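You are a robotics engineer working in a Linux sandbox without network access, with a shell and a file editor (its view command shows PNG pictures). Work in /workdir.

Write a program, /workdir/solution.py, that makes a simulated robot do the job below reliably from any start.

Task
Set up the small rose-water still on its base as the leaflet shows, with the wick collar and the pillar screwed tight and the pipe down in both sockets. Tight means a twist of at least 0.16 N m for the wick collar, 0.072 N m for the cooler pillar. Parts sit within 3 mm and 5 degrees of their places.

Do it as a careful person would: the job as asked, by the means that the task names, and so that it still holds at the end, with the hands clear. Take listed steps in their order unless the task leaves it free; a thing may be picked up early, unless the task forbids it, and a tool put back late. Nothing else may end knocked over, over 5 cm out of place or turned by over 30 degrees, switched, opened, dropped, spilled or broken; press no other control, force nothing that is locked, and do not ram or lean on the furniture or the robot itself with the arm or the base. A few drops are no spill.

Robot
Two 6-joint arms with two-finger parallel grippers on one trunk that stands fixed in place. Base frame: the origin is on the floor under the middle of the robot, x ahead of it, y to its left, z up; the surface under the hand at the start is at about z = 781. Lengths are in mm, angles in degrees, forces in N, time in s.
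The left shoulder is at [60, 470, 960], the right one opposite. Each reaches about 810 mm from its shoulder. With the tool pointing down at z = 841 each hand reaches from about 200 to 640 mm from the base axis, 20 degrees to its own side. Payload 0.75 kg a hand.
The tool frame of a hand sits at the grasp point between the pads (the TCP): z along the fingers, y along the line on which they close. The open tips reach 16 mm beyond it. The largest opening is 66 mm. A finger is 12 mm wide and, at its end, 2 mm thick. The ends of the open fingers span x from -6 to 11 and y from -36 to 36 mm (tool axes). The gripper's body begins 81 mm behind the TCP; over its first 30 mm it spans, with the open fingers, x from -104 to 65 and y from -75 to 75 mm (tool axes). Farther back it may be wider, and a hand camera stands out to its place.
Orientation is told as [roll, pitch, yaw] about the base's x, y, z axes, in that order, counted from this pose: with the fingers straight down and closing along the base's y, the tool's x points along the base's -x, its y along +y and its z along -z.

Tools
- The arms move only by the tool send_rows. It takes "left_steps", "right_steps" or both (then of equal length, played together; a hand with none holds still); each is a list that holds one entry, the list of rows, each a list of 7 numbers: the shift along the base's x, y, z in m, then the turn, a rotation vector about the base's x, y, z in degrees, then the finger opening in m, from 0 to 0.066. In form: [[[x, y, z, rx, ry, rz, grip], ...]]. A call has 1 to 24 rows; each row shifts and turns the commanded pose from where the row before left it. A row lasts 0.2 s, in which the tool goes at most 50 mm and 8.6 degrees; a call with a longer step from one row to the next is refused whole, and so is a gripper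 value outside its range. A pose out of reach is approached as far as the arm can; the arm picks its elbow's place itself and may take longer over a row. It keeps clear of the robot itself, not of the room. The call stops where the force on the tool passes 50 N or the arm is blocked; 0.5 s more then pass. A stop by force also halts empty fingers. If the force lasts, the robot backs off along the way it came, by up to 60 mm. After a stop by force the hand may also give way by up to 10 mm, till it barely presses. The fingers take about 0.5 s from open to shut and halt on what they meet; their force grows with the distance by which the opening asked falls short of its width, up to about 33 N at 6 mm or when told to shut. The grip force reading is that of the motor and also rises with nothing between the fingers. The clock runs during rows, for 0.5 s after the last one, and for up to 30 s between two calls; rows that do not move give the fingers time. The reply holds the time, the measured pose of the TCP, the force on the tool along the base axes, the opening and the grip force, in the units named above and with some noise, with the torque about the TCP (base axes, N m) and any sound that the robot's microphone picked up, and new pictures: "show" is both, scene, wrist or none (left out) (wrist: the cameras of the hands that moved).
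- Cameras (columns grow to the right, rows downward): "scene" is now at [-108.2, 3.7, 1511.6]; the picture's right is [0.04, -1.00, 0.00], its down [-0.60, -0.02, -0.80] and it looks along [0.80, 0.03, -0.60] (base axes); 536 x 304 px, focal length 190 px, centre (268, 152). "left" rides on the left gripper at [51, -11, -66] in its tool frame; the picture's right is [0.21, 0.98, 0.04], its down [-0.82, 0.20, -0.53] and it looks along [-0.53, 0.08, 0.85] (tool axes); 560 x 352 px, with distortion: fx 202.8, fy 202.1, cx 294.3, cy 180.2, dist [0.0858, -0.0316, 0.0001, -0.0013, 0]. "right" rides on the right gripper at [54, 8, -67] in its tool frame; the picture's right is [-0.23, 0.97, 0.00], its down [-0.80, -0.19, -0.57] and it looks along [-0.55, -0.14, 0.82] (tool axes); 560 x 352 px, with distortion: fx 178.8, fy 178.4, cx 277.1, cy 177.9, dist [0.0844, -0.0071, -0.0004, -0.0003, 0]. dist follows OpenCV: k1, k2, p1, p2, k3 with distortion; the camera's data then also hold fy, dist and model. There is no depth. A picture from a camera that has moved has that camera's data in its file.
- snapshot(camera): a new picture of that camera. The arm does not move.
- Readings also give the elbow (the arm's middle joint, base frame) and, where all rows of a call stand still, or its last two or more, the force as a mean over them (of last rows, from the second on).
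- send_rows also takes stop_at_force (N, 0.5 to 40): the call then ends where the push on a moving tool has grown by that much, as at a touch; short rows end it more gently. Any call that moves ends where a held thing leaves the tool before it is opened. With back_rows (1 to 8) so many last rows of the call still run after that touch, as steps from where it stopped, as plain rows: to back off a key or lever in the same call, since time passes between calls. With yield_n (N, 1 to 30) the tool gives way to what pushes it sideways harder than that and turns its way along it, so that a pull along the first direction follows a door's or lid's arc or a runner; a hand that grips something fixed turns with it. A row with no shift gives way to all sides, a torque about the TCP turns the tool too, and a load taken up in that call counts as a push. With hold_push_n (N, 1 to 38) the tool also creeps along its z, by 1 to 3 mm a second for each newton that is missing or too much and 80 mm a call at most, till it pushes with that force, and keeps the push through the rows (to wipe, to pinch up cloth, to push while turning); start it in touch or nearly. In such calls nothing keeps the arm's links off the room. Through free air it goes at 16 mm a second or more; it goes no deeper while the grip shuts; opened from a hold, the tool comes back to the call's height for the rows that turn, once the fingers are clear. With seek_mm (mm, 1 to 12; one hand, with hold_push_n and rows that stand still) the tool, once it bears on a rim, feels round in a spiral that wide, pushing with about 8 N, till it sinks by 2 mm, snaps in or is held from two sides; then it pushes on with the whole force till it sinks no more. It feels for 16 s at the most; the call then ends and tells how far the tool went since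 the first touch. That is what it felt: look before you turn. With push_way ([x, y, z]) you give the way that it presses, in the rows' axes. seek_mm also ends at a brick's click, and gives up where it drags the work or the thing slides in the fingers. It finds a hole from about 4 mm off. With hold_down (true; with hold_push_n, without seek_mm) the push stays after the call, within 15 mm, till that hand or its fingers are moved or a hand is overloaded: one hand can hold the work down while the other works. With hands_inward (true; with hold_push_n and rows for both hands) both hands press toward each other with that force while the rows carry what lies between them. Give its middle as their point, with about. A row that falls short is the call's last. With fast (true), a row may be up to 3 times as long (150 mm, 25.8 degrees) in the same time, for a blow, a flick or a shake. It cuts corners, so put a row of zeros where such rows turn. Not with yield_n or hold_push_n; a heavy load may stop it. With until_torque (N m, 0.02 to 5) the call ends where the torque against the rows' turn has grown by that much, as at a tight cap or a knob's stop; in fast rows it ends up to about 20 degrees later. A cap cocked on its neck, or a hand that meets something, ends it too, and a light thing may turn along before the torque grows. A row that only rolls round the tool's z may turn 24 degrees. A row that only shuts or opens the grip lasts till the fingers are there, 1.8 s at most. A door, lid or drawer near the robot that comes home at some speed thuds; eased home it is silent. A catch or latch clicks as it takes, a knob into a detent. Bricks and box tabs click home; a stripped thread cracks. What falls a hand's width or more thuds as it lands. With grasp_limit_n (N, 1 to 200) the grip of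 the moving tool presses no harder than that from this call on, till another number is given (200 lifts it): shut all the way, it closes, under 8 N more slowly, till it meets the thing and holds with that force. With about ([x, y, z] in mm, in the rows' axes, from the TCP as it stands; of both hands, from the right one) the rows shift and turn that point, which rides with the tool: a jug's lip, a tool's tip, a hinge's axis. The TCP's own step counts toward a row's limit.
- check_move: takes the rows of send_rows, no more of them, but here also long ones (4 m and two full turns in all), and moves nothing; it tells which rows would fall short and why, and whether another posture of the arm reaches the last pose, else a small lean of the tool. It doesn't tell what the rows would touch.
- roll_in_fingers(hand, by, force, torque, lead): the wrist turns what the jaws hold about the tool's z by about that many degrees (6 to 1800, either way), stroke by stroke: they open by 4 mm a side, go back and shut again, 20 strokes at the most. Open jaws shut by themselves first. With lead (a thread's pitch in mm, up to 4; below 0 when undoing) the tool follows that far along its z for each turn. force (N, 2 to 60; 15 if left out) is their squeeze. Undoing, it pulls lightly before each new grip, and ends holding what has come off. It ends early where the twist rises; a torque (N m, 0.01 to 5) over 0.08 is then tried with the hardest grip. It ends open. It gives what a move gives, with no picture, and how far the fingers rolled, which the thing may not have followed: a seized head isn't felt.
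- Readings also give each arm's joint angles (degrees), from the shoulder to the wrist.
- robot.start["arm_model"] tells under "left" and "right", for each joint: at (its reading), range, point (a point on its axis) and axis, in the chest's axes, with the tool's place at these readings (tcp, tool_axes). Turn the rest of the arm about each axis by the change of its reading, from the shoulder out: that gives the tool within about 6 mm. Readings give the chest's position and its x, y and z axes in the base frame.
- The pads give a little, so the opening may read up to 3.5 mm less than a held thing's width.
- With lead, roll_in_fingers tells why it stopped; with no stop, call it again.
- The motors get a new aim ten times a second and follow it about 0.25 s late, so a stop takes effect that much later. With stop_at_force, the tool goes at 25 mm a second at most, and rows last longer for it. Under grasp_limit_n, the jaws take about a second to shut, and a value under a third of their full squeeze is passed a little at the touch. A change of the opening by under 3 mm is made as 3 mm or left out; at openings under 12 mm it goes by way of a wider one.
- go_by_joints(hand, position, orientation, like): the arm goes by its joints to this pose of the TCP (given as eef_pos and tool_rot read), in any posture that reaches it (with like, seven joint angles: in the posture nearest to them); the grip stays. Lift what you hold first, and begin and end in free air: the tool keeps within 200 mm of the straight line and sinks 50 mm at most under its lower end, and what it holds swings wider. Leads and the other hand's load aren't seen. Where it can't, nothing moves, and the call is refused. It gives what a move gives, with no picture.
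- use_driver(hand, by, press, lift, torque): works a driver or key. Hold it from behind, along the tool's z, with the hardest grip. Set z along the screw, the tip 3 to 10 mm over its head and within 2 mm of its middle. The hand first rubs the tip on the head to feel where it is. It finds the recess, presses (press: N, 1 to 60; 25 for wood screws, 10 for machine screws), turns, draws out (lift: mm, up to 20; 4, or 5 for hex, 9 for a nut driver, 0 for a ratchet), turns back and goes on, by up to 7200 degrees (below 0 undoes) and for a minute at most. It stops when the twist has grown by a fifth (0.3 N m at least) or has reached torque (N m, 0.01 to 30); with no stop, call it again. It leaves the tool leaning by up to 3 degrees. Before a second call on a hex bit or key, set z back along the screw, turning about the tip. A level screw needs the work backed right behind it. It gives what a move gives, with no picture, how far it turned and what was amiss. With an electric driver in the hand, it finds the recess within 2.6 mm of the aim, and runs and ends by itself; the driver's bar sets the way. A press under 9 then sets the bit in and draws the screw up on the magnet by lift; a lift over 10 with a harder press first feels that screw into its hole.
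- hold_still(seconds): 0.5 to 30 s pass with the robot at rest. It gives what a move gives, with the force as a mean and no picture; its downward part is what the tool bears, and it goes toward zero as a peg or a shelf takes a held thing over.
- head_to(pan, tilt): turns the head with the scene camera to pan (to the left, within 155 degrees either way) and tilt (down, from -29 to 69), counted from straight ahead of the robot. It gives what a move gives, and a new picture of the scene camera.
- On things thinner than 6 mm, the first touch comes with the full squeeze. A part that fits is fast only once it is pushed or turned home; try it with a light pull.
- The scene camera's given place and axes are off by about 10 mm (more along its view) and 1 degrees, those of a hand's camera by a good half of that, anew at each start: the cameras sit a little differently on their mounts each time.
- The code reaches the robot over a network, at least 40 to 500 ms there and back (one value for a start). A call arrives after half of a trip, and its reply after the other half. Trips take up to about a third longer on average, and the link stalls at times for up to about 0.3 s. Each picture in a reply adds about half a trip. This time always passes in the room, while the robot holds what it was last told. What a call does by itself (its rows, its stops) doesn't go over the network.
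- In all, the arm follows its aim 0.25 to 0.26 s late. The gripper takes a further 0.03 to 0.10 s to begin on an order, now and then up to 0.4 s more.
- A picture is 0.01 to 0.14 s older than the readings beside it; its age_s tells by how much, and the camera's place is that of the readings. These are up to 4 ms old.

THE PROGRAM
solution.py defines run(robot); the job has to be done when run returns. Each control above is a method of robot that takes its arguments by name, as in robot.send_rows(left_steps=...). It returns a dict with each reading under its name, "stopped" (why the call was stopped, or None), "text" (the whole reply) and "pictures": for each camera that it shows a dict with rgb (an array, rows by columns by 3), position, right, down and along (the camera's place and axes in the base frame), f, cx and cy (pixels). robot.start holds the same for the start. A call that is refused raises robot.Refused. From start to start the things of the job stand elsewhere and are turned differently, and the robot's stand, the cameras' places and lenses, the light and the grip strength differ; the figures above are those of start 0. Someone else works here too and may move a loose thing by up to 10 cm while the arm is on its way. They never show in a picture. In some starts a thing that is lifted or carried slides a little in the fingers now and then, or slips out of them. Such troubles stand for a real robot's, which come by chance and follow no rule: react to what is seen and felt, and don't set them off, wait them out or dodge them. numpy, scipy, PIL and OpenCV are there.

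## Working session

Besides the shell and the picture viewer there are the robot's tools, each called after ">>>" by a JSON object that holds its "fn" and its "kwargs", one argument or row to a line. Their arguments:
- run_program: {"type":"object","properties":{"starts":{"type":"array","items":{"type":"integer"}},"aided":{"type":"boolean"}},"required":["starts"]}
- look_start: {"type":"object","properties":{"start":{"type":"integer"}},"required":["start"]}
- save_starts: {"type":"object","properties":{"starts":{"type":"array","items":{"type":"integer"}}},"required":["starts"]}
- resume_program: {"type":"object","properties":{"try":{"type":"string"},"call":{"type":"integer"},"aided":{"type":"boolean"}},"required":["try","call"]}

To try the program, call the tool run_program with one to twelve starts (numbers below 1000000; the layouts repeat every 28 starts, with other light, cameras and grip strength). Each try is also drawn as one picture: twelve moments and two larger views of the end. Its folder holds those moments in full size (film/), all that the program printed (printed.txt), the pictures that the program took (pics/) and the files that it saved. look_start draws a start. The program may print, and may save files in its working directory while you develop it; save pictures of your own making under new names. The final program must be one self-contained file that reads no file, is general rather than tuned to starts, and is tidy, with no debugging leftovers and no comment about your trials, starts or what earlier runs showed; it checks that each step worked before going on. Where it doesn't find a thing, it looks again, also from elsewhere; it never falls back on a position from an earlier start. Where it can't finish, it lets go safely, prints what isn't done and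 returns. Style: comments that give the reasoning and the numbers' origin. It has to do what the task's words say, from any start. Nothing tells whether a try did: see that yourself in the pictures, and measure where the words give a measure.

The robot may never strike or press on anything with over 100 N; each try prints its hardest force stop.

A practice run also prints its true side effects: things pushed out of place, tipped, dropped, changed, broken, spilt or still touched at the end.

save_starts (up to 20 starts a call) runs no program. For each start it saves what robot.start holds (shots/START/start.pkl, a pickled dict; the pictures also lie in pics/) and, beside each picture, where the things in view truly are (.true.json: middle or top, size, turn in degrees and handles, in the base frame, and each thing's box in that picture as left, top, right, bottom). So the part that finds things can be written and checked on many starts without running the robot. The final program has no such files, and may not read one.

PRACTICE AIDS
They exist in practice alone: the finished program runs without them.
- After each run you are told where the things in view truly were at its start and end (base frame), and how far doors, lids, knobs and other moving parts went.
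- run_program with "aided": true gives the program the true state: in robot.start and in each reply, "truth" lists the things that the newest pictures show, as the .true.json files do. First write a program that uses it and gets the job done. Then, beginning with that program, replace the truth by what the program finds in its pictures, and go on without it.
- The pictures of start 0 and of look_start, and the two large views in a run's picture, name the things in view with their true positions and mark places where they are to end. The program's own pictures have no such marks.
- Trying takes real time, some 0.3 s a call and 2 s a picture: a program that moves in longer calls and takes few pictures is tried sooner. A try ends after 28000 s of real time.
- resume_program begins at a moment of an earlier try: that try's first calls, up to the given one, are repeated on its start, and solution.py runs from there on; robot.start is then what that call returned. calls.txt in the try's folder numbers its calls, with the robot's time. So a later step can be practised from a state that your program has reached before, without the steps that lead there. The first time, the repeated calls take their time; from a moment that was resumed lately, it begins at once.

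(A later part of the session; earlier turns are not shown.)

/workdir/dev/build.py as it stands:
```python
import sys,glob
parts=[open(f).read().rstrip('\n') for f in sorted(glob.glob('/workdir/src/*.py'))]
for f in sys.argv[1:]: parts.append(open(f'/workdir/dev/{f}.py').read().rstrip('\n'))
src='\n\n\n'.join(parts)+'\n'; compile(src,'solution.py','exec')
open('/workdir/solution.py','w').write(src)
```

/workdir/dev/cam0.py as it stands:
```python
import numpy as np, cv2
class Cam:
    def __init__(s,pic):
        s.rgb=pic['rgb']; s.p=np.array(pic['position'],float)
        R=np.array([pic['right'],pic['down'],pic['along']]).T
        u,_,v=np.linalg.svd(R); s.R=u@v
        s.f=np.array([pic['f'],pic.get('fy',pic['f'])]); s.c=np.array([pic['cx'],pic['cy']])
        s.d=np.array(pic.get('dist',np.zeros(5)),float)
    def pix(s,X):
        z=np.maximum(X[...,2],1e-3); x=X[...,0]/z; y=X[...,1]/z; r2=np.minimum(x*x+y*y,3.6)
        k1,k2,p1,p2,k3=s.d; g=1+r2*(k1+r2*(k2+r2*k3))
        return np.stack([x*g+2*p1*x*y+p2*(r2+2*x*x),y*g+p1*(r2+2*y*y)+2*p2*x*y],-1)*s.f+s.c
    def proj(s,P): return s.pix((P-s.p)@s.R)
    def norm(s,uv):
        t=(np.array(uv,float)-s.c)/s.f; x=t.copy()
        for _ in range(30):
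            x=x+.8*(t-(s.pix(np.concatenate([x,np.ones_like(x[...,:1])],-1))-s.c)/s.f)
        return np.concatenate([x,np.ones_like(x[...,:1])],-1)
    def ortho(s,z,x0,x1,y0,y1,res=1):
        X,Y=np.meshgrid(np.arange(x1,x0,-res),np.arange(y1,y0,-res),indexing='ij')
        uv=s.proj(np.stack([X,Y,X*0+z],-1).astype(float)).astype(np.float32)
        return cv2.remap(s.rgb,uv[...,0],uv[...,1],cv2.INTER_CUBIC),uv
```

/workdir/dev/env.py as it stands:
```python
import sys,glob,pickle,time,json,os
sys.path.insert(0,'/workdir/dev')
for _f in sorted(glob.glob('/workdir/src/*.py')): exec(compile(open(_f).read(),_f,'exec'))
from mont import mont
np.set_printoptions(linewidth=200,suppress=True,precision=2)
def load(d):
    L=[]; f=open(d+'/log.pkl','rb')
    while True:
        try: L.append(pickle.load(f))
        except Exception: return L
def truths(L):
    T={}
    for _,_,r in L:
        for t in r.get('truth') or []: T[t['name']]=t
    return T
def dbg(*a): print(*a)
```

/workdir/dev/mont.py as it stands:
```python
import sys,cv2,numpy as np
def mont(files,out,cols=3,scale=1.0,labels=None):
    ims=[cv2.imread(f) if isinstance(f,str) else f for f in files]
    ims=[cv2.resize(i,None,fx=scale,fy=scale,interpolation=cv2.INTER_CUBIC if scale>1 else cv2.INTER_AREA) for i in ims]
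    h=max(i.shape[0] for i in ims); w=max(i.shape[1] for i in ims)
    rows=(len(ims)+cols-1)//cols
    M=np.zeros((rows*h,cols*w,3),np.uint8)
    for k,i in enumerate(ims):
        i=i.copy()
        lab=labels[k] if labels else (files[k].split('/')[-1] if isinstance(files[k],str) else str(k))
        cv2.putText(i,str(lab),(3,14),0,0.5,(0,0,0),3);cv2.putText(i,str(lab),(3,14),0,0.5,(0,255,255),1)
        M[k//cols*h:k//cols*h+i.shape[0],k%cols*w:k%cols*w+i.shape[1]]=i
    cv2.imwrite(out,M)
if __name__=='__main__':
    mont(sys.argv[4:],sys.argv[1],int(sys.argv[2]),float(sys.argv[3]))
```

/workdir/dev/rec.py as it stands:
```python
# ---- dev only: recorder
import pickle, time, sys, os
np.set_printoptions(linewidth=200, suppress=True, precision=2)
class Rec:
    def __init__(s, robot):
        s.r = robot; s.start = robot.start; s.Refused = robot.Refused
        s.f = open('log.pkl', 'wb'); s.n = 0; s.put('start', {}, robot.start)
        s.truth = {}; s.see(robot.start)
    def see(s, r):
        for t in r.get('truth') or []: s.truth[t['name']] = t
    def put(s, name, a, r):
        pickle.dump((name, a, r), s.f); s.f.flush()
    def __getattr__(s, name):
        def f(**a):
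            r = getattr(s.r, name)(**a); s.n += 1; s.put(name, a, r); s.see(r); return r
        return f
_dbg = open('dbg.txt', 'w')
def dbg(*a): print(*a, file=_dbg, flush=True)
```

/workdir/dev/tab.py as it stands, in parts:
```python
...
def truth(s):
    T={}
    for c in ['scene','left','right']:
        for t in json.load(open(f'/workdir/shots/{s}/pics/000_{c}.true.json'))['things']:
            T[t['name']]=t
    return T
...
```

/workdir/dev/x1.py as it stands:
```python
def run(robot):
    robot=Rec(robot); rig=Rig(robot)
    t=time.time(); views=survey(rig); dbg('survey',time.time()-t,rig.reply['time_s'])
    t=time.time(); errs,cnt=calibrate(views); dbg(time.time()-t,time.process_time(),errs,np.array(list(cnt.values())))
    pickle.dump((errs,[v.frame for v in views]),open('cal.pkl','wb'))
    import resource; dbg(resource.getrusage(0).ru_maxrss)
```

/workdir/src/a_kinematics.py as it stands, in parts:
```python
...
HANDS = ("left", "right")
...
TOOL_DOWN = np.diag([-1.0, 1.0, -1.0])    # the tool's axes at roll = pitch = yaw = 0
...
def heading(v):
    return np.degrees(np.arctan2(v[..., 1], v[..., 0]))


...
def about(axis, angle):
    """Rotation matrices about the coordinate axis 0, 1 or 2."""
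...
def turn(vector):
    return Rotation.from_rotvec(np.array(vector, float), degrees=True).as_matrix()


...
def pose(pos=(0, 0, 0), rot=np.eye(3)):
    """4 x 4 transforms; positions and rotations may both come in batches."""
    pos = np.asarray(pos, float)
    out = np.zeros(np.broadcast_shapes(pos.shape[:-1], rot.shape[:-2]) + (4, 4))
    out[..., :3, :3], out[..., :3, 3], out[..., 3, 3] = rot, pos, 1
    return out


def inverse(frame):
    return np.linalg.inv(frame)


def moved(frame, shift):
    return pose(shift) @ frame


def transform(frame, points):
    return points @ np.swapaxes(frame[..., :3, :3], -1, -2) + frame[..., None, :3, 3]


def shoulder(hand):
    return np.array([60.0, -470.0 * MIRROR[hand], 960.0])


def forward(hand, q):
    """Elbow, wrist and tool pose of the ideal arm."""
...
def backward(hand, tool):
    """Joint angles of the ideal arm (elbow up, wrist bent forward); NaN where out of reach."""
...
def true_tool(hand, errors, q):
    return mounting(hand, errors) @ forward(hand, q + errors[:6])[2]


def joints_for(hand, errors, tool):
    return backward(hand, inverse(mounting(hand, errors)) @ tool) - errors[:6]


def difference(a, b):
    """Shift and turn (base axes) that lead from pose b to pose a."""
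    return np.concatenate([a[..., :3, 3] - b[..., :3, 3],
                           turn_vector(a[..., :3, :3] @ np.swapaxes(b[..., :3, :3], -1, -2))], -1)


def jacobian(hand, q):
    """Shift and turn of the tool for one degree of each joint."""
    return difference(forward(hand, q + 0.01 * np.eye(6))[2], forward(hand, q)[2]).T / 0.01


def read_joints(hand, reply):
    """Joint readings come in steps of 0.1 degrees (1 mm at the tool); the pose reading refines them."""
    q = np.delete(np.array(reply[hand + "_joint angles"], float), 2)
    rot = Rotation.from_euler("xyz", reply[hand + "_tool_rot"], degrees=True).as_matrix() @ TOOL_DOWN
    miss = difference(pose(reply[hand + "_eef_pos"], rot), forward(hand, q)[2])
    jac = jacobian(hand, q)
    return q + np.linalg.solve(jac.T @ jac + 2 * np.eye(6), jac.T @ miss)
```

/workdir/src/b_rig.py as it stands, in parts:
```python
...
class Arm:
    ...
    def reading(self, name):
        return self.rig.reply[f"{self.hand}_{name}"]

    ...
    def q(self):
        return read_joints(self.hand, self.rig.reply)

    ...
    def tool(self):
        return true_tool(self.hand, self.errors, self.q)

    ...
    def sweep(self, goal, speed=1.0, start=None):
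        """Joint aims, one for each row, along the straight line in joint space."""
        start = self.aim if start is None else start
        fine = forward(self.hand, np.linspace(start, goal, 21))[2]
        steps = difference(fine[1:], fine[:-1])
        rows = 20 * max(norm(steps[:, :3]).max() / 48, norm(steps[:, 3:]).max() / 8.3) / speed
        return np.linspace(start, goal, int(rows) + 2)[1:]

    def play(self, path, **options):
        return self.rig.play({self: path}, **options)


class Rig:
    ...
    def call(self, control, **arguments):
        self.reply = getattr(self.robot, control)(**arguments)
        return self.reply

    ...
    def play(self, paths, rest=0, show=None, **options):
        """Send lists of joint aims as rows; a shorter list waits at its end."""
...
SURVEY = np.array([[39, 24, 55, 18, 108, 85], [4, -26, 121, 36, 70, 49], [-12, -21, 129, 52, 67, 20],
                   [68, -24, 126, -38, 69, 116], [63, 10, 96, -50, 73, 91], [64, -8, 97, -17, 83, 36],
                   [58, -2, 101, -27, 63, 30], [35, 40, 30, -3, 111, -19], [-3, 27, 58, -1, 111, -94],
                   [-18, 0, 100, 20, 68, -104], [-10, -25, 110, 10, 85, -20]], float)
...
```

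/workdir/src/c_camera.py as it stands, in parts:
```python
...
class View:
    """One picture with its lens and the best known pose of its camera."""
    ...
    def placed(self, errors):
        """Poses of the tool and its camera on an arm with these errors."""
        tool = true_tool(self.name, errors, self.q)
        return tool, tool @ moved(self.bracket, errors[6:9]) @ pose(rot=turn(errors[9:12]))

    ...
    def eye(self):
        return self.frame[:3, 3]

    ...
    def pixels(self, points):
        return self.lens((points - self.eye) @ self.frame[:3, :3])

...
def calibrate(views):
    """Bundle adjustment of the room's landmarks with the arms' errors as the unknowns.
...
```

View /workdir/dev/m1.png

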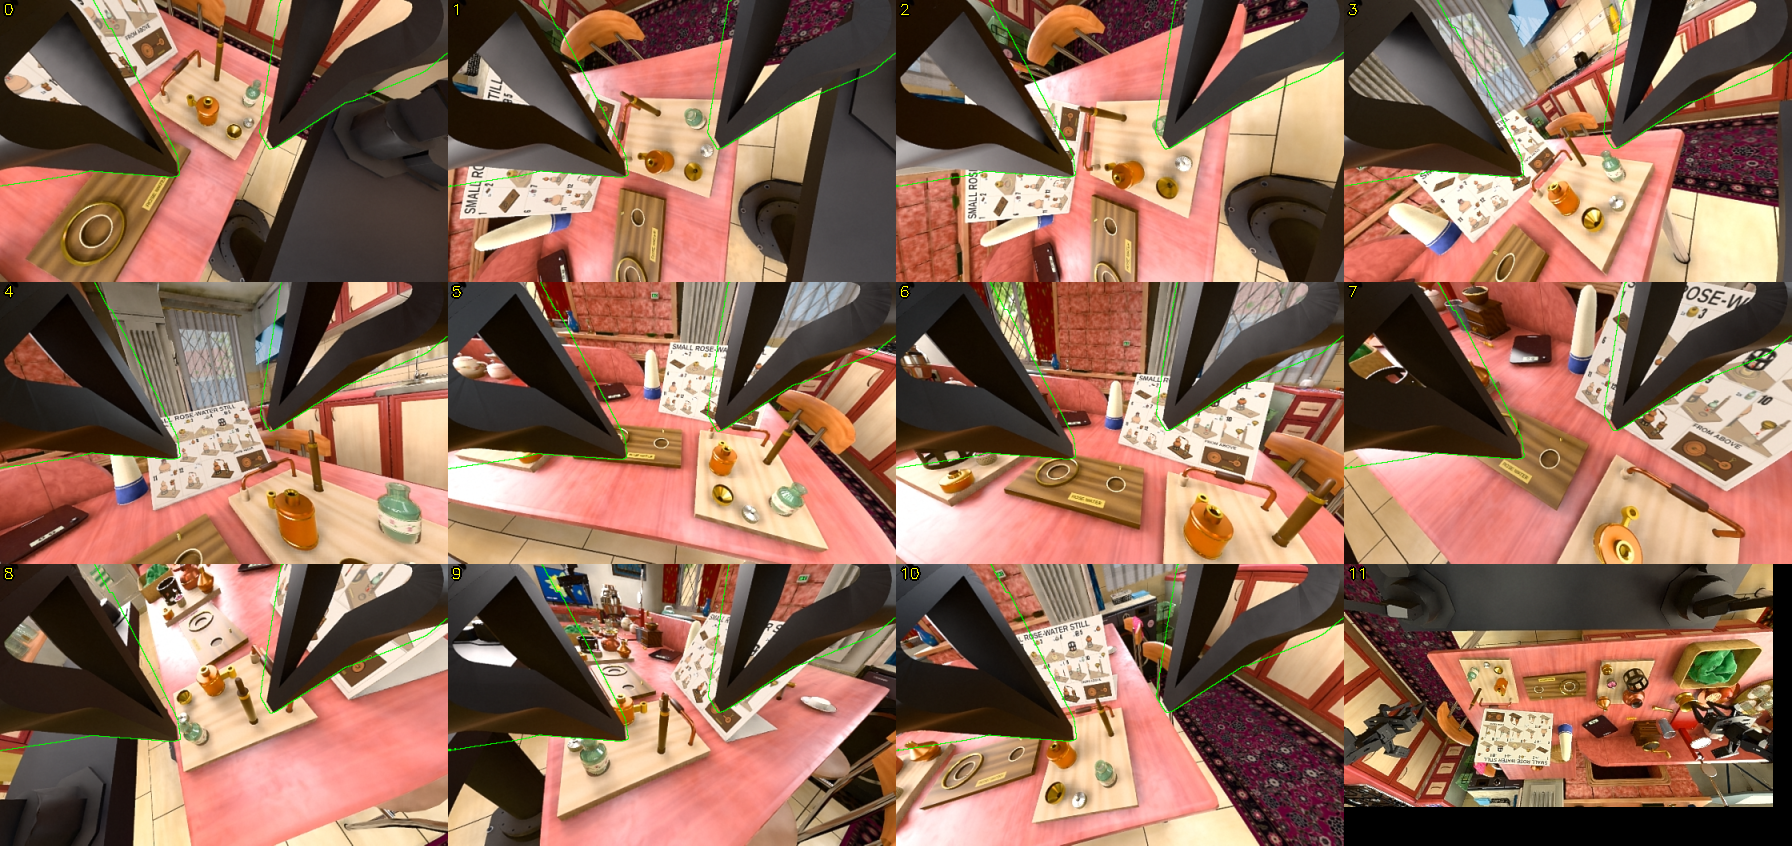

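```bash
cd /workdir
cat > dev/x2.py <<'EOF'
def lean(h,p,tilt,daz=0,roll=0):
    p=np.array(p,float); return pose(p,about(2,heading(p-shoulder(h))+daz)@about(1,-tilt)@TOOL_DOWN@about(2,roll))
def anchor(rig,arm,q):
    T=forward(arm.hand,q)[2]
    rig.call('go_by_joints',hand=arm.hand,position=T[:3,3].tolist(),orientation=Rotation.from_matrix(T[:3,:3]@TOOL_DOWN).as_euler('xyz',degrees=True).tolist(),like=np.insert(q,2,0).tolist())
    arm.aim=q.copy()
def extra(r): return {k:v for k,v in r.items() if not k.startswith(('left_','right_','chest','head','right joints','left joints')) and k not in('text','pictures','truth')}
def run(robot):
    robot=Rec(robot); rig=Rig(robot); A=rig.arms['right']; Lf=rig.arms['left']
    rig.play({a:a.sweep(SURVEY[-1]) for a in (A,Lf)})
    rng=np.random.default_rng(0)
    P=np.array([540,-100,900.]); T=lean('right',P,30)
    for k in range(2):
        anchor(rig,A,A.joints_for(moved(T,[0,0,130-60*k]))); dbg('anchor',A.q-A.aim,extra(rig.reply))
    r=robot.check_move(right_steps=[[[0.3,0,0,0,0,0,.066]]]); dbg(r)
    def line(T1,n): 
        T0=forward('right',A.aim)[2]; return A.joints_for(pose(np.linspace(T0[:3,3],T1[:3,3],n+1)[1:],T1[:3,:3]))
    def stat(name,E):
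        E=np.array(E); D=E@jacobian('right',A.aim).T; dbg(name,'mean',E.mean(0),'sd',E.std(0),'tcp sd',D.std(0),rig.reply['time_s'])
    for mode in ('down2','down6','runup','runup rest','dither','dither2'):
        E=[]
        for k in range(8):
            G=moved(T,rng.uniform(-3,3,3)); q=A.joints_for(G)
            if mode.startswith('down'):
                A.play(line(moved(G,[0,0,30]),2)); A.play(line(G,int(mode[4])))
            elif mode.startswith('runup'):
                u=np.array([1.5,-3.5,2,2,2,2]); A.play([q+u,q+u,q+u*.66,q+u*.33,q],rest=3*('rest' in mode))
            elif mode=='dither':
                u=np.array([1,-2.2,1.5,1.2,1.2,1.2]); A.play([q+u*f for f in (1,1,-.8,-.8,.6,.6,-.4,-.4,0)])
            else:
                u=np.array([1,-2.2,1.5,1.2,1.2,1.2]); A.play([q+u*f for f in (1.3,-1.2,1.1,-1,.85,-.7,.55,-.4,0)])
            E.append(A.q-q)
        stat(mode,E)
    A.play(line(moved(T,[0,0,50]),2)); A.play(line(moved(T,[0,0,20]),3))
    for k in range(10):
        G=moved(T,[0,0,17-3*k]); A.play(line(G,1)); dbg('step',A.q-A.aim,difference(A.tool,G)[:3],A.reading('contact_force'))
    # contact with the table
    zt=robot.truth['still base']['foot_top_z'][0]
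    C=lean('right',[350,-80,zt+60],15); A.opening=0
    A.play(A.sweep(A.joints_for(moved(C,[0,0,80]))))
    def ref(name):
        A.play(line(moved(C,[0,0,30]),3)); q=A.joints_for(C); u=np.array([1.5,-3.5,2,2,2,2]); A.play([q+u,q+u,q+u*.66,q+u*.33,q],rest=2); dbg(name,'ref lag',A.q-q,difference(A.tool,C))
    ref('first')
    for name,o,dz,n in (('plain',{},-60,10),('stop5',dict(stop_at_force=5),-70,14),('stop12',dict(stop_at_force=12),-80,16),('push',dict(hold_push_n=5),0,20),('seek',dict(hold_push_n=8,seek_mm=3),0,4)):
        if name in('push','seek'): A.play(line(moved(C,[0,0,-35]),4))
        T0=forward('right',A.aim)[2]
        A.play(line(moved(T0,[0,0,dz]),n),**o); dbg(name,A.tool[:3,3]-[0,0,zt],A.reading('contact_force'),A.q-A.aim,extra(rig.reply))
        if name!='plain': A.aim=A.q
        ref(name)
    # gripper pictures
    A.opening=66; G=lean('right',[400,0,1000],30,0); A.play(A.sweep(A.joints_for(G)))
    Lf.play(Lf.sweep(Lf.joints_for(lean('left',[350,190,1060],62,-30))))
    for roll in (-135,-90,-45,0,45,90,135):
        A.play(A.sweep(A.joints_for(lean('right',[400,0,1000],30,0,roll))),rest=1); rig.call('snapshot',camera='left'); dbg(list(rig.reply)) if roll==0 else 0
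EOF
python3 dev/build.py rec x2
```

```text
(no output)
```

>>> {"fn": "run_program", "kwargs": {
  "starts": [7],
  "aided": true
}}

```text
start 7: the program ran to its end; ended at 232 s after 116 calls; force stops 0; side effects: none; picture: runs/008_start7/film.png
truly, at the start (base frame, mm): still base middle [515.0, -14.0, 795.0], turned -83.0 degrees; spirit burner middle [385.0, 233.0, 818.0], turned -12.0 degrees; stove ring middle [434.0, 374.0, 835.0], turned 147.0 degrees; still pot middle [553.0, 399.0, 843.0], turned 126.0 degrees; petal basket middle [464.0, 267.0, 830.0], turned -61.0 degrees; onion head middle [598.0, 248.0, 841.0], turned -161.0 degrees; receiver bottle middle [392.0, -406.0, 838.0], turned 159.0 degrees; drip funnel middle [378.0, -283.0, 804.0], turned 130.0 degrees; cooler drum middle [485.0, -289.0, 832.0], turned -93.0 degrees; swan neck pipe middle [592.0, -349.0, 824.0], turned -91.0 degrees; wick collar middle [357.0, -338.0, 813.0], turned 42.0 degrees; cooler pillar middle [518.0, -422.0, 864.0], turned -9.0 degrees; still cooler board middle [480.0, -348.0, 802.0], turned -91.0 degrees
truly, at the end (base frame, mm): still base middle [515.0, -14.0, 795.0], turned -83.0 degrees; spirit burner middle [385.0, 233.0, 818.0], turned -12.0 degrees; stove ring middle [434.0, 374.0, 835.0], turned 147.0 degrees; still pot middle [553.0, 399.0, 843.0], turned 126.0 degrees; petal basket middle [464.0, 267.0, 830.0], turned -61.0 degrees; onion head middle [598.0, 248.0, 841.0], turned -161.0 degrees; receiver bottle middle [392.0, -406.0, 838.0], turned 159.0 degrees; drip funnel middle [378.0, -283.0, 804.0], turned 130.0 degrees; cooler drum middle [485.0, -289.0, 832.0], turned -93.0 degrees; swan neck pipe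 middle [592.0, -349.0, 824.0], turned -91.0 degrees; wick collar middle [357.0, -338.0, 813.0], turned 42.0 degrees; cooler pillar middle [518.0, -422.0, 864.0], turned -9.0 degrees; still pot board middle [494.0, 334.0, 789.0], turned -88.0 degrees; still cooler board middle [480.0, -348.0, 802.0], turned -91.0 degrees
STOP stopped in row 11 (right hand): the force on the tool changed by as much as was asked; the commanded pose now lies on the row's line, as far along as the tool got []
STOP stopped in row 13 (right hand): the force on the tool changed by as much as was asked; the commanded pose now lies on the row's line, as far along as the tool got []
```

```bash
cd /workdir; cat runs/008*/dbg.txt
```

```text
anchor [-0.15  0.32  0.7   0.09  0.52  0.01] {'stopped': None, 'time_s': 5.5}
anchor [-0.07  0.37 -0.17  0.01  0.57  0.11] {'stopped': None, 'time_s': 6.8}
{'stopped': None, 'text': 'right hand would fall short: row 1 (row 1: the arm is stretched; short by 213.0 mm and 0.0 degrees; no clear posture reaches the last pose from here)', 'right hand would fall short': 'row 1 (row 1: the arm is stretched; short by 213.0 mm and 0.0 degrees; no clear posture reaches the last pose from here)', 'truth': [{'name': 'still base', 'centre': [515.0, -14.0, 795.0], 'size': [323.0, 166.0, 33.0], 'yaw': -83.0, 'tilt': 0, 'foot_top_z': [778.0, 811.0]}, {'name': 'spirit burner', 'centre': [385.0, 233.0, 818.0], 'size': [51.0, 51.0, 37.0], 'yaw': -12.0, 'tilt': 0, 'foot_top_z': [800.0, 837.0]}, {'name': 'stove ring', 'centre': [434.0, 374.0, 835.0], 'size': [100.0, 100.0, 70.0], 'yaw': 147.0, 'tilt': 0, 'foot_top_z': [800.0, 870.0]}, {'name': 'still pot', 'centre': [553.0, 399.0, 843.0], 'size': [113.0, 113.0, 86.0], 'yaw': 126.0, 'tilt': 0, 'foot_top_z': [800.0, 886.0]}, {'name':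 'petal basket', 'centre': [464.0, 267.0, 830.0], 'size': [48.0, 48.0, 61.0], 'yaw': -61.0, 'tilt': 0, 'foot_top_z': [800.0, 860.0]}, {'name': 'onion head', 'centre': [598.0, 248.0, 841.0], 'size': [78.0, 78.0, 82.0], 'yaw': -161.0, 'tilt': 0, 'foot_top_z': [800.0, 882.0]}, {'name': 'receiver bottle', 'centre': [392.0, -406.0, 838.0], 'size': [41.0, 41.0, 76.0], 'yaw': 159.0, 'tilt': 0, 'foot_top_z': [799.0, 876.0]}, {'name': 'drip funnel', 'centre': [378.0, -283.0, 804.0], 'size': [43.0, 41.0, 40.0], 'yaw': 130.0, 'tilt': 0, 'foot_top_z': [784.0, 824.0]}, {'name': 'cooler drum', 'centre': [485.0, -289.0, 832.0], 'size': [57.0, 95.0, 88.0], 'yaw': -93.0, 'tilt': 0, 'foot_top_z': [788.0, 876.0]}, {'name': 'swan neck pipe', 'centre': [592.0, -349.0, 824.0], 'size': [180.0, 19.0, 84.0], 'yaw': -91.0, 'tilt': 0, 'foot_top_z': [782.0, 866.0]}, {'name': 'wick collar', 'centre': [357.0, -338.0, 813.0], 'size': [30.0, 29.0, 26.0], 'yaw': 42.0, 'tilt': 0, 'foot_top_z': [799.0, 826.0]}, {'name': 'cooler pillar', 'centre': [518.0, -422.0, 864.0], 'size': [18.0, 18.0, 164.0], 'yaw': -9.0, 'tilt': 0, 'foot_top_z': [782.0, 946.0]}, {'name': 'still cooler board', 'centre': [480.0, -348.0, 802.0], 'size': [235.0, 293.0, 49.0], 'yaw': -91.0, 'tilt': 0, 'foot_top_z': [778.0, 827.0]}, {'name': 'leaflet', 'centre': [816.0, -257.0, 911.0], 'size': [420.0, 193.0, 265.0], 'yaw': -97.0, 'tilt': 0, 'foot_top_z': [778.0, 1043.0]}, {'name': 'small green t-shirt', 'centre': [369.0, 719.0, 813.0], 'corners': [[466.0, 718.0, 820.0], [357.0, 816.0, 790.0], [261.0, 738.0, 785.0], [340.0, 621.0, 786.0]], 'top_z': 875.0, 'own_corners': [[352.0, 670.0, 785.0], [353.0, 736.0, 785.0], [343.0, 803.0, 785.0], [410.0, 656.0, 785.0]], 'lies_open': 0.2, 'neck': [380.0, 775.0, 806.0]}, {'name': 'still pot board',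 'centre': [494.0, 334.0, 789.0], 'size': [246.0, 292.0, 22.0], 'yaw': -88.0, 'tilt': 0, 'foot_top_z': [778.0, 800.0]}], 'pictures': {}}
down2 mean [ 0.1   0.7  -0.03 -0.2   0.52  0.44] sd [0.13 0.38 0.22 0.11 0.13 0.15] tcp sd [0.48 1.23 3.82 0.22 0.29 0.06] 27.3
down6 mean [ 0.08  0.62 -0.22 -0.18  0.65  0.37] sd [0.09 0.17 0.14 0.08 0.1  0.1 ] tcp sd [0.64 0.68 1.97 0.11 0.17 0.05] 53.9
runup mean [ 0.08  0.32  0.48  0.31  0.64 -0.18] sd [0.09 0.07 0.19 0.22 0.25 0.24] tcp sd [0.52 0.55 0.76 0.13 0.15 0.08] 68.8
runup rest mean [ 0.1   0.14  0.91  0.29  0.28 -0.06] sd [0.12 0.09 0.14 0.28 0.18 0.31] tcp sd [0.49 0.66 0.73 0.14 0.16 0.09] 88.6
dither mean [-0.15  1.62  0.31 -0.11  0.15 -0.19] sd [0.06 0.14 0.39 0.14 0.28 0.24] tcp sd [1.07 0.97 2.   0.14 0.23 0.13] 110.0
dither2 mean [-0.05  1.14  0.47  0.03  0.12 -0.15] sd [0.08 0.12 0.24 0.13 0.18 0.1 ] tcp sd [0.87 0.81 1.6  0.15 0.18 0.06] 131.2
step [-0.02  1.02  0.08  0.39  0.32 -0.29] [ -2.18  -0.79 -11.8 ] [4.1, 3.6, 2.4]
step [-0.03  0.82  0.12  0.38  0.29 -0.3 ] [ -2.07  -0.88 -10.  ] [3.8, 3.7, 2.3]
step [-0.03  0.63  0.14  0.41  0.25 -0.37] [-1.98 -0.69 -8.01] [2.9, 3.3, 2.0]
step [-0.02  0.42  0.07  0.41  0.28 -0.37] [-1.67 -0.39 -5.4 ] [3.1, 2.7, 3.5]
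step [-0.01  0.23  0.09  0.41  0.32 -0.36] [-1.78 -0.3  -3.51] [2.4, 1.8, 3.8]
step [-0.04  0.22 -0.15  0.41  0.47 -0.37] [-1.08 -0.19 -2.21] [-0.2, 0.5, 4.5]
step [-0.03  0.25 -0.06  0.4   0.42 -0.4 ] [-1.38 -0.28 -3.  ] [-0.2, 0.4, 3.7]
step [-0.03  0.12  0.19  0.4   0.18 -0.4 ] [-1.68 -0.49 -2.91] [1.8, 0.2, 4.4]
step [-0.02  0.23 -0.01  0.4   0.32 -0.4 ] [-1.38 -0.18 -2.9 ] [1.3, 1.3, 4.8]
step [-0.04  0.24  0.02  0.41  0.31 -0.37] [-1.4  -0.4  -3.19] [1.8, 2.0, 4.5]
first ref lag [ 0.35  0.09  0.58 -0.08  0.59  0.32] [-5.67 -3.07 -4.21 -1.    0.75  0.08]
plain [349.23 -79.97  16.58] [-13.1, -16.5, 35.5] [ 0.08 -2.11 -0.18 -0.    2.38 -0.02] {'stopped': None, 'time_s': 153.2}
plain ref lag [ 0.08  0.01  1.03  0.22  0.24 -0.07] [-5.39 -5.28 -5.6  -0.94  0.9   0.03]
stop5 [348.8  -80.11  16.7 ] [-3.1, -3.5, 0.6] [ 0.08 -3.33 -0.48  0.13  4.3  -0.09] {'stopped': "stopped in row 11 (right hand): the force on the tool changed by as much as was asked; the commanded pose now lies on the row's line, as far along as the tool got", 'time_s': 159.9, 'stopped in row 11 (right hand)': "the force on the tool changed by as much as was asked; the commanded pose now lies on the row's line, as far along as the tool got"}
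stop5 ref lag [ 0.05 -0.77  0.36  0.12  0.17 -0.09] [-1.28 -0.58  4.5   0.24 -0.09  0.07]
stop12 [352.2  -76.7   16.69] [-2.7, -3.3, 1.2] [-0.   -4.53 -0.37  0.11  3.91 -0.17] {'stopped': "stopped in row 13 (right hand): the force on the tool changed by as much as was asked; the commanded pose now lies on the row's line, as far along as the tool got", 'time_s': 167.1, 'stopped in row 13 (right hand)': "the force on the tool changed by as much as was asked; the commanded pose now lies on the row's line, as far along as the tool got"}
stop12 ref lag [ 0.04 -0.94  0.39  0.21  0.06 -0.18] [-1.09 -0.1   5.88  0.47 -0.19  0.1 ]
push [351.32 -76.98  16.87] [-8.1, -9.8, 9.5] [ 0.04  1.29 -0.33  0.21 -1.37 -0.19] {'stopped': None, 'time_s': 177.3}
push ref lag [ 0.11  0.55 -0.44  0.02  0.08  0.22] [ 0.01  1.71 -2.4  -0.1   0.17 -0.11]
seek [353.71 -76.09  16.89] [9.4, 10.6, 9.9] [ 0.    0.71  1.44 -0.38 -5.11  0.92] {'stopped': None, 'time_s': 200.9, 'the right tool went since the first touch': [-0.1, -0.1, 0.2]}
seek ref lag [ 0.15  0.44  1.86 -0.1   0.68 -0.5 ] [ -9.97 -11.67 -13.63  -2.51   1.62   0.69]
['stopped', 'text', 'taken', 'truth', 'pictures']
```

```bash
cd /workdir && cat > dev/stiff.py <<'EOF'
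from env import *
L=load(sys.argv[1]); h='right'; cmd=None; D=[]
for i,(n,a,r) in enumerate(L):
    if n=='go_by_joints': cmd=pose(a['position'],Rotation.from_euler('xyz',a['orientation'],degrees=True).as_matrix()@TOOL_DOWN)
    if cmd is None or n!='send_rows': continue
    if r['stopped']: break
    for row in a[h+'_steps'][0]: cmd=pose(cmd[:3,3]+np.array(row[:3])*1000,turn(row[3:6])@cmd[:3,:3])
    q=read_joints(h,r); J=jacobian(h,q); tau=J[:3].T@r[h+'_contact_force']*57.3/1000+J[3:].T@r[h+'_ft_torque']
    D.append(np.r_[q-backward(h,cmd),tau])
D=np.array(D); print(D[-3:])
for j in range(6):
    p=np.polyfit(D[:,j],D[:,6+j],1); print(j,p,np.corrcoef(D[:,j],D[:,6+j])[0,1],D[:,6+j].std(),np.percentile(D[:,6+j],[5,50,95]))
print(D[40:62:2])
print(L[-1][2]['text'])
mont([r['pictures']['left']['rgb'][::-1,::-1,::-1] for n,a,r in L if n=='snapshot'][:6],'/workdir/dev/m1.png',3,1.1)
EOF
python3 dev/stiff.py runs/008_start7
```

```text
[[  0.08  -2.11  -0.18  -0.     2.38  -0.02   0.34 -12.79  -0.68   0.06   3.21  -0.01]
 [  0.06   2.07   1.65   0.03  -0.56  -0.07   0.28   3.     1.75   0.07   0.06   0.01]
 [  0.08   0.01   1.03   0.22   0.24  -0.07  -0.24  -0.1    3.12   0.03   2.15   0.08]]
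0 [1.11 0.05] 0.4224384217456115 0.35646920121512077 [-0.51  0.13  0.63]
1 [ 1.95 -2.03] 0.7851344253247518 2.4115817168413813 [-2.61  0.23  3.39]
2 [ 3.73 -0.96] 0.7466171714322283 2.283101076744592 [-2.35  1.43  3.64]
3 [0.03 0.02] 0.07959747358876461 0.09171044286120457 [-0.13  0.02  0.15]
4 [0.7 0.2] 0.2181996490447367 1.2759987748248067 [-1.1   0.25  2.47]
5 [-0.  0.] -0.03373571246193903 0.039027448077394354 [-0.05 -0.01  0.07]
[[ 0.1   0.13  1.03  0.41  0.26 -0.06 -0.21  0.28  3.4  -0.01  2.47  0.02]
 [ 0.23  0.26  0.89 -0.15  0.39  0.21 -0.04 -0.05  3.14  0.04  2.39  0.03]
 [ 0.07  0.05  1.04  0.22  0.02 -0.02 -0.04 -0.13  2.54  0.07  2.    0.05]
 [-0.16  0.18  0.92  0.84  0.31 -0.69  0.07  0.18  3.37  0.08  2.47  0.06]
 [-0.13  1.7   0.28 -0.27 -0.13 -0.04 -0.28 -0.29 -2.08 -0.08 -1.32 -0.03]
 [-0.19  1.49  0.23  0.07  0.1  -0.45  0.17  1.56  2.84  0.05  1.42 -0.  ]
 [-0.2   1.56  0.   -0.26  0.38 -0.05 -0.12  0.37 -0.58 -0.11 -0.65 -0.06]
 [-0.15  1.59  0.08 -0.08  0.18 -0.34 -0.51  0.27 -0.69 -0.14 -0.6  -0.03]
 [ 0.01  1.21  0.45  0.11  0.01 -0.04  0.5   0.23 -0.27  0.09 -0.25 -0.02]
 [-0.06  0.99  0.52  0.05  0.08 -0.06 -0.18 -0.64 -0.3  -0.1   0.08 -0.03]
 [-0.12  1.18  0.75  0.14  0.03 -0.24 -0.39  1.28  1.78 -0.15  0.84 -0.05]]
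taken
```

View /workdir/dev/m1.png

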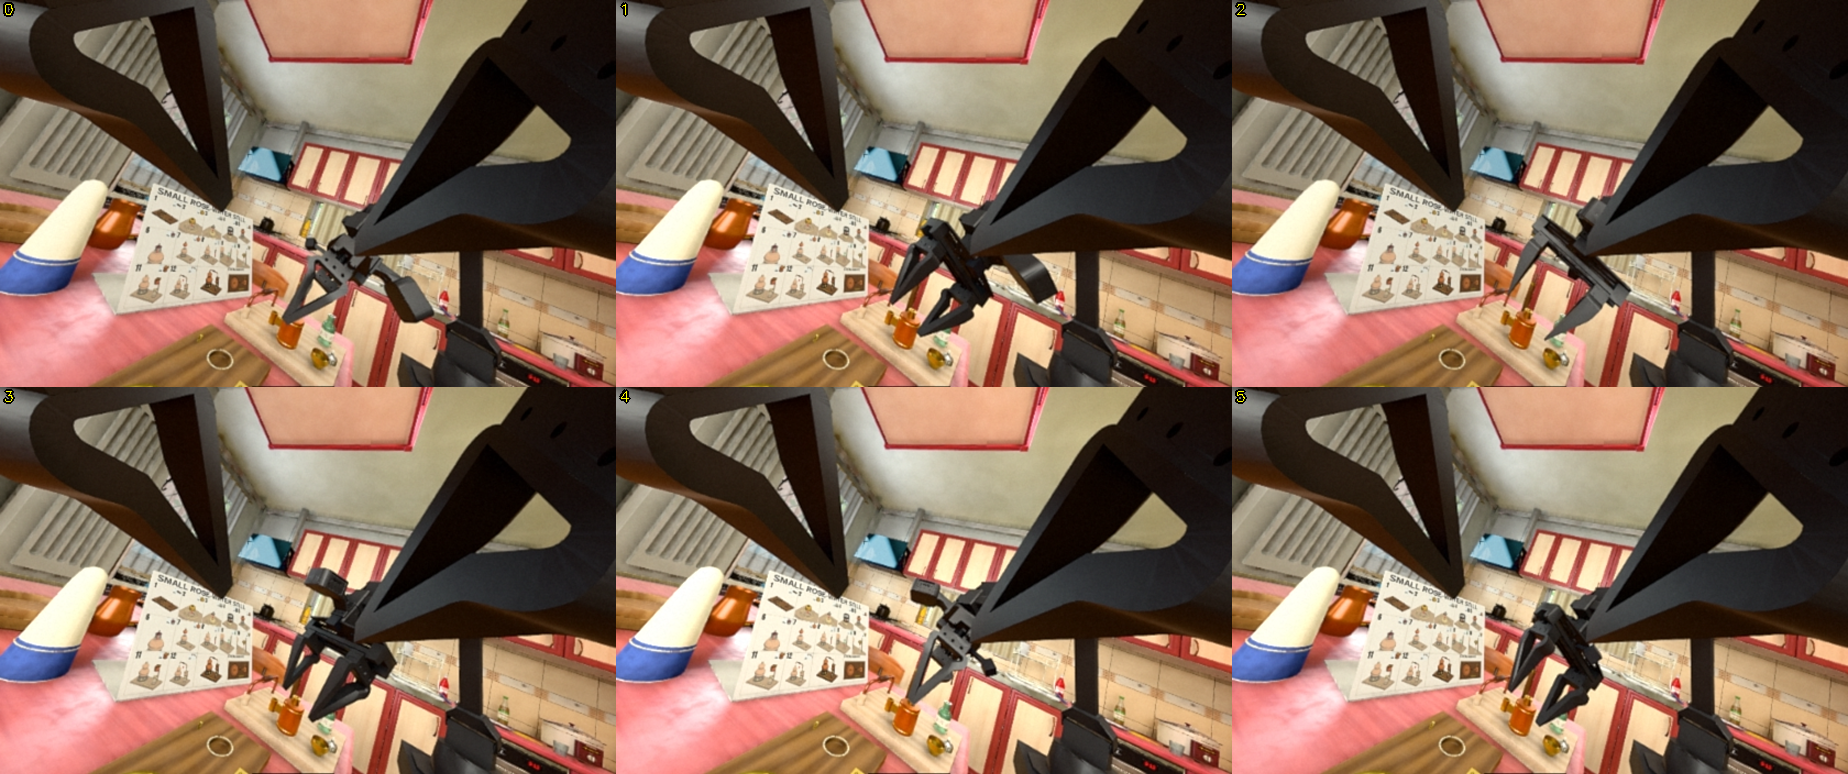

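```bash
cd /workdir && cat >> dev/env.py <<'EOF'
def mkview(n,r,errs,state=None):
    if state is not None: r=dict(state,pictures=r['pictures'])
    v=View(n,r)
    if n in HANDS: v.tool,v.frame=v.placed(errs[n])
    return v
def plane(v,o,ex,ey,xr,yr,z=4,grid=10):
    X,Y=np.meshgrid(np.arange(xr[0],xr[1],1/z),np.arange(yr[1],yr[0],-1/z))
    im=cv2.remap(v.rgb[...,::-1],v.pixels(o+X[...,None]*ex+Y[...,None]*ey).astype(np.float32),None,cv2.INTER_CUBIC)
    if grid:
        for x in range(int(np.ceil(xr[0]/grid))*grid,int(xr[1]),grid):
            for y in range(int(np.ceil(yr[0]/grid))*grid,int(yr[1]),grid):
                c=(int((x-xr[0])*z),int((yr[1]-y)*z)); cv2.drawMarker(im,c,(255,255,0) if x and y else (0,0,255),0,9 if x%50==0 and y%50==0 else 3)
    return im
EOF
cat > /tmp/g.py <<'EOF'
from env import *
L=load('/workdir/runs/008_start7'); errs=pickle.load(open('/workdir/runs/007_start7/cal.pkl','rb'))[0]
S=[(mkview('left',r,errs,L[i-1][2]),true_tool('right',errs['right'],read_joints('right',L[i-1][2]))) for i,(n,a,r) in enumerate(L) if n=='snapshot']
ims=[]
for k,ax,off in ((0,0,0),(0,0,35),(4,0,0),(2,1,0)):
    v,T=S[k]; e=transform(inverse(T),v.eye[None])[0]; print(k,e)
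    v.rgb=(255*(v.rgb/255)**.6).astype(np.uint8)
    ims.append(plane(v,T[:3,3]+T[:3,1]*off*np.sign(e[1]),T[:3,ax],-T[:3,2],(-125,100),(-30,240),2.1))
mont(ims,'/workdir/dev/m1.png',4,1)
EOF
PYTHONPATH=dev python3 /tmp/g.py
```

```text
Traceback (most recent call last):
  File "/tmp/g.py", line 1, in <module>
    from env import *
  File "/workdir/dev/env.py", line 3, in <module>
    for _f in sorted(glob.glob('/workdir/src/*.py')): exec(compile(open(_f).read(),_f,'exec'))
                                                      ~~~~^^^^^^^^^^^^^^^^^^^^^^^^^^^^^^^^^^^^
  File "/workdir/src/a_kinematics.py", line 1, in <module>
    import cv2
ModuleNotFoundError: No module named 'cv2'
```

View /workdir/dev/m1.png

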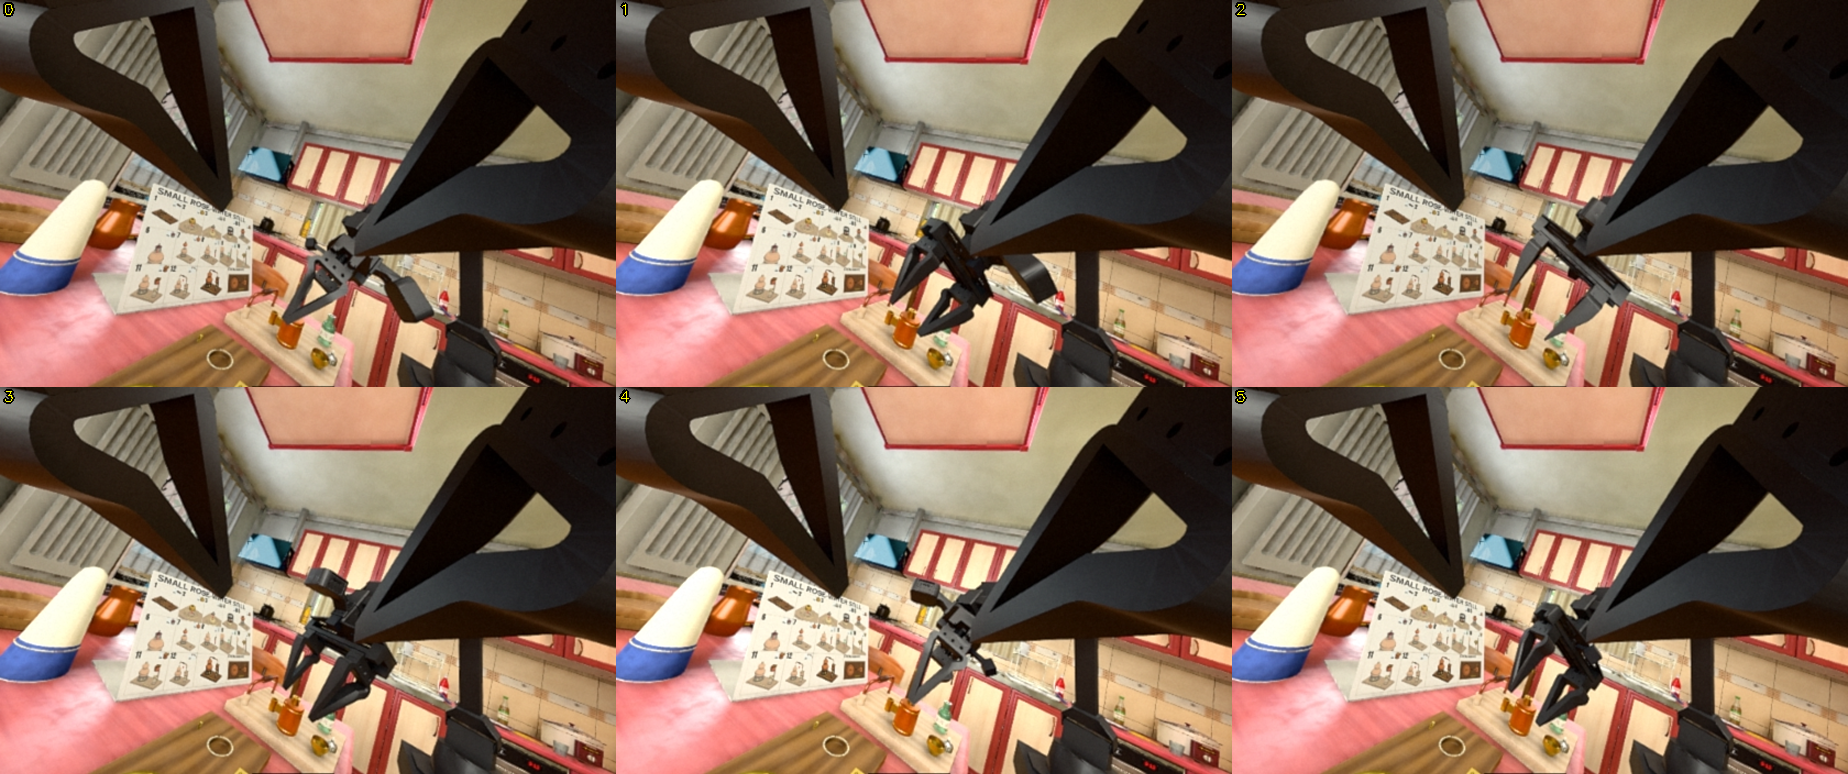

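```bash
cd /workdir/dev && python3 - < /tmp/g.py
```

```text
0 [  -8.16 -300.94    2.43]
0 [  -8.16 -300.94    2.43]
4 [ 10.7  296.84  20.51]
2 [-299.14    7.1     5.73]
```

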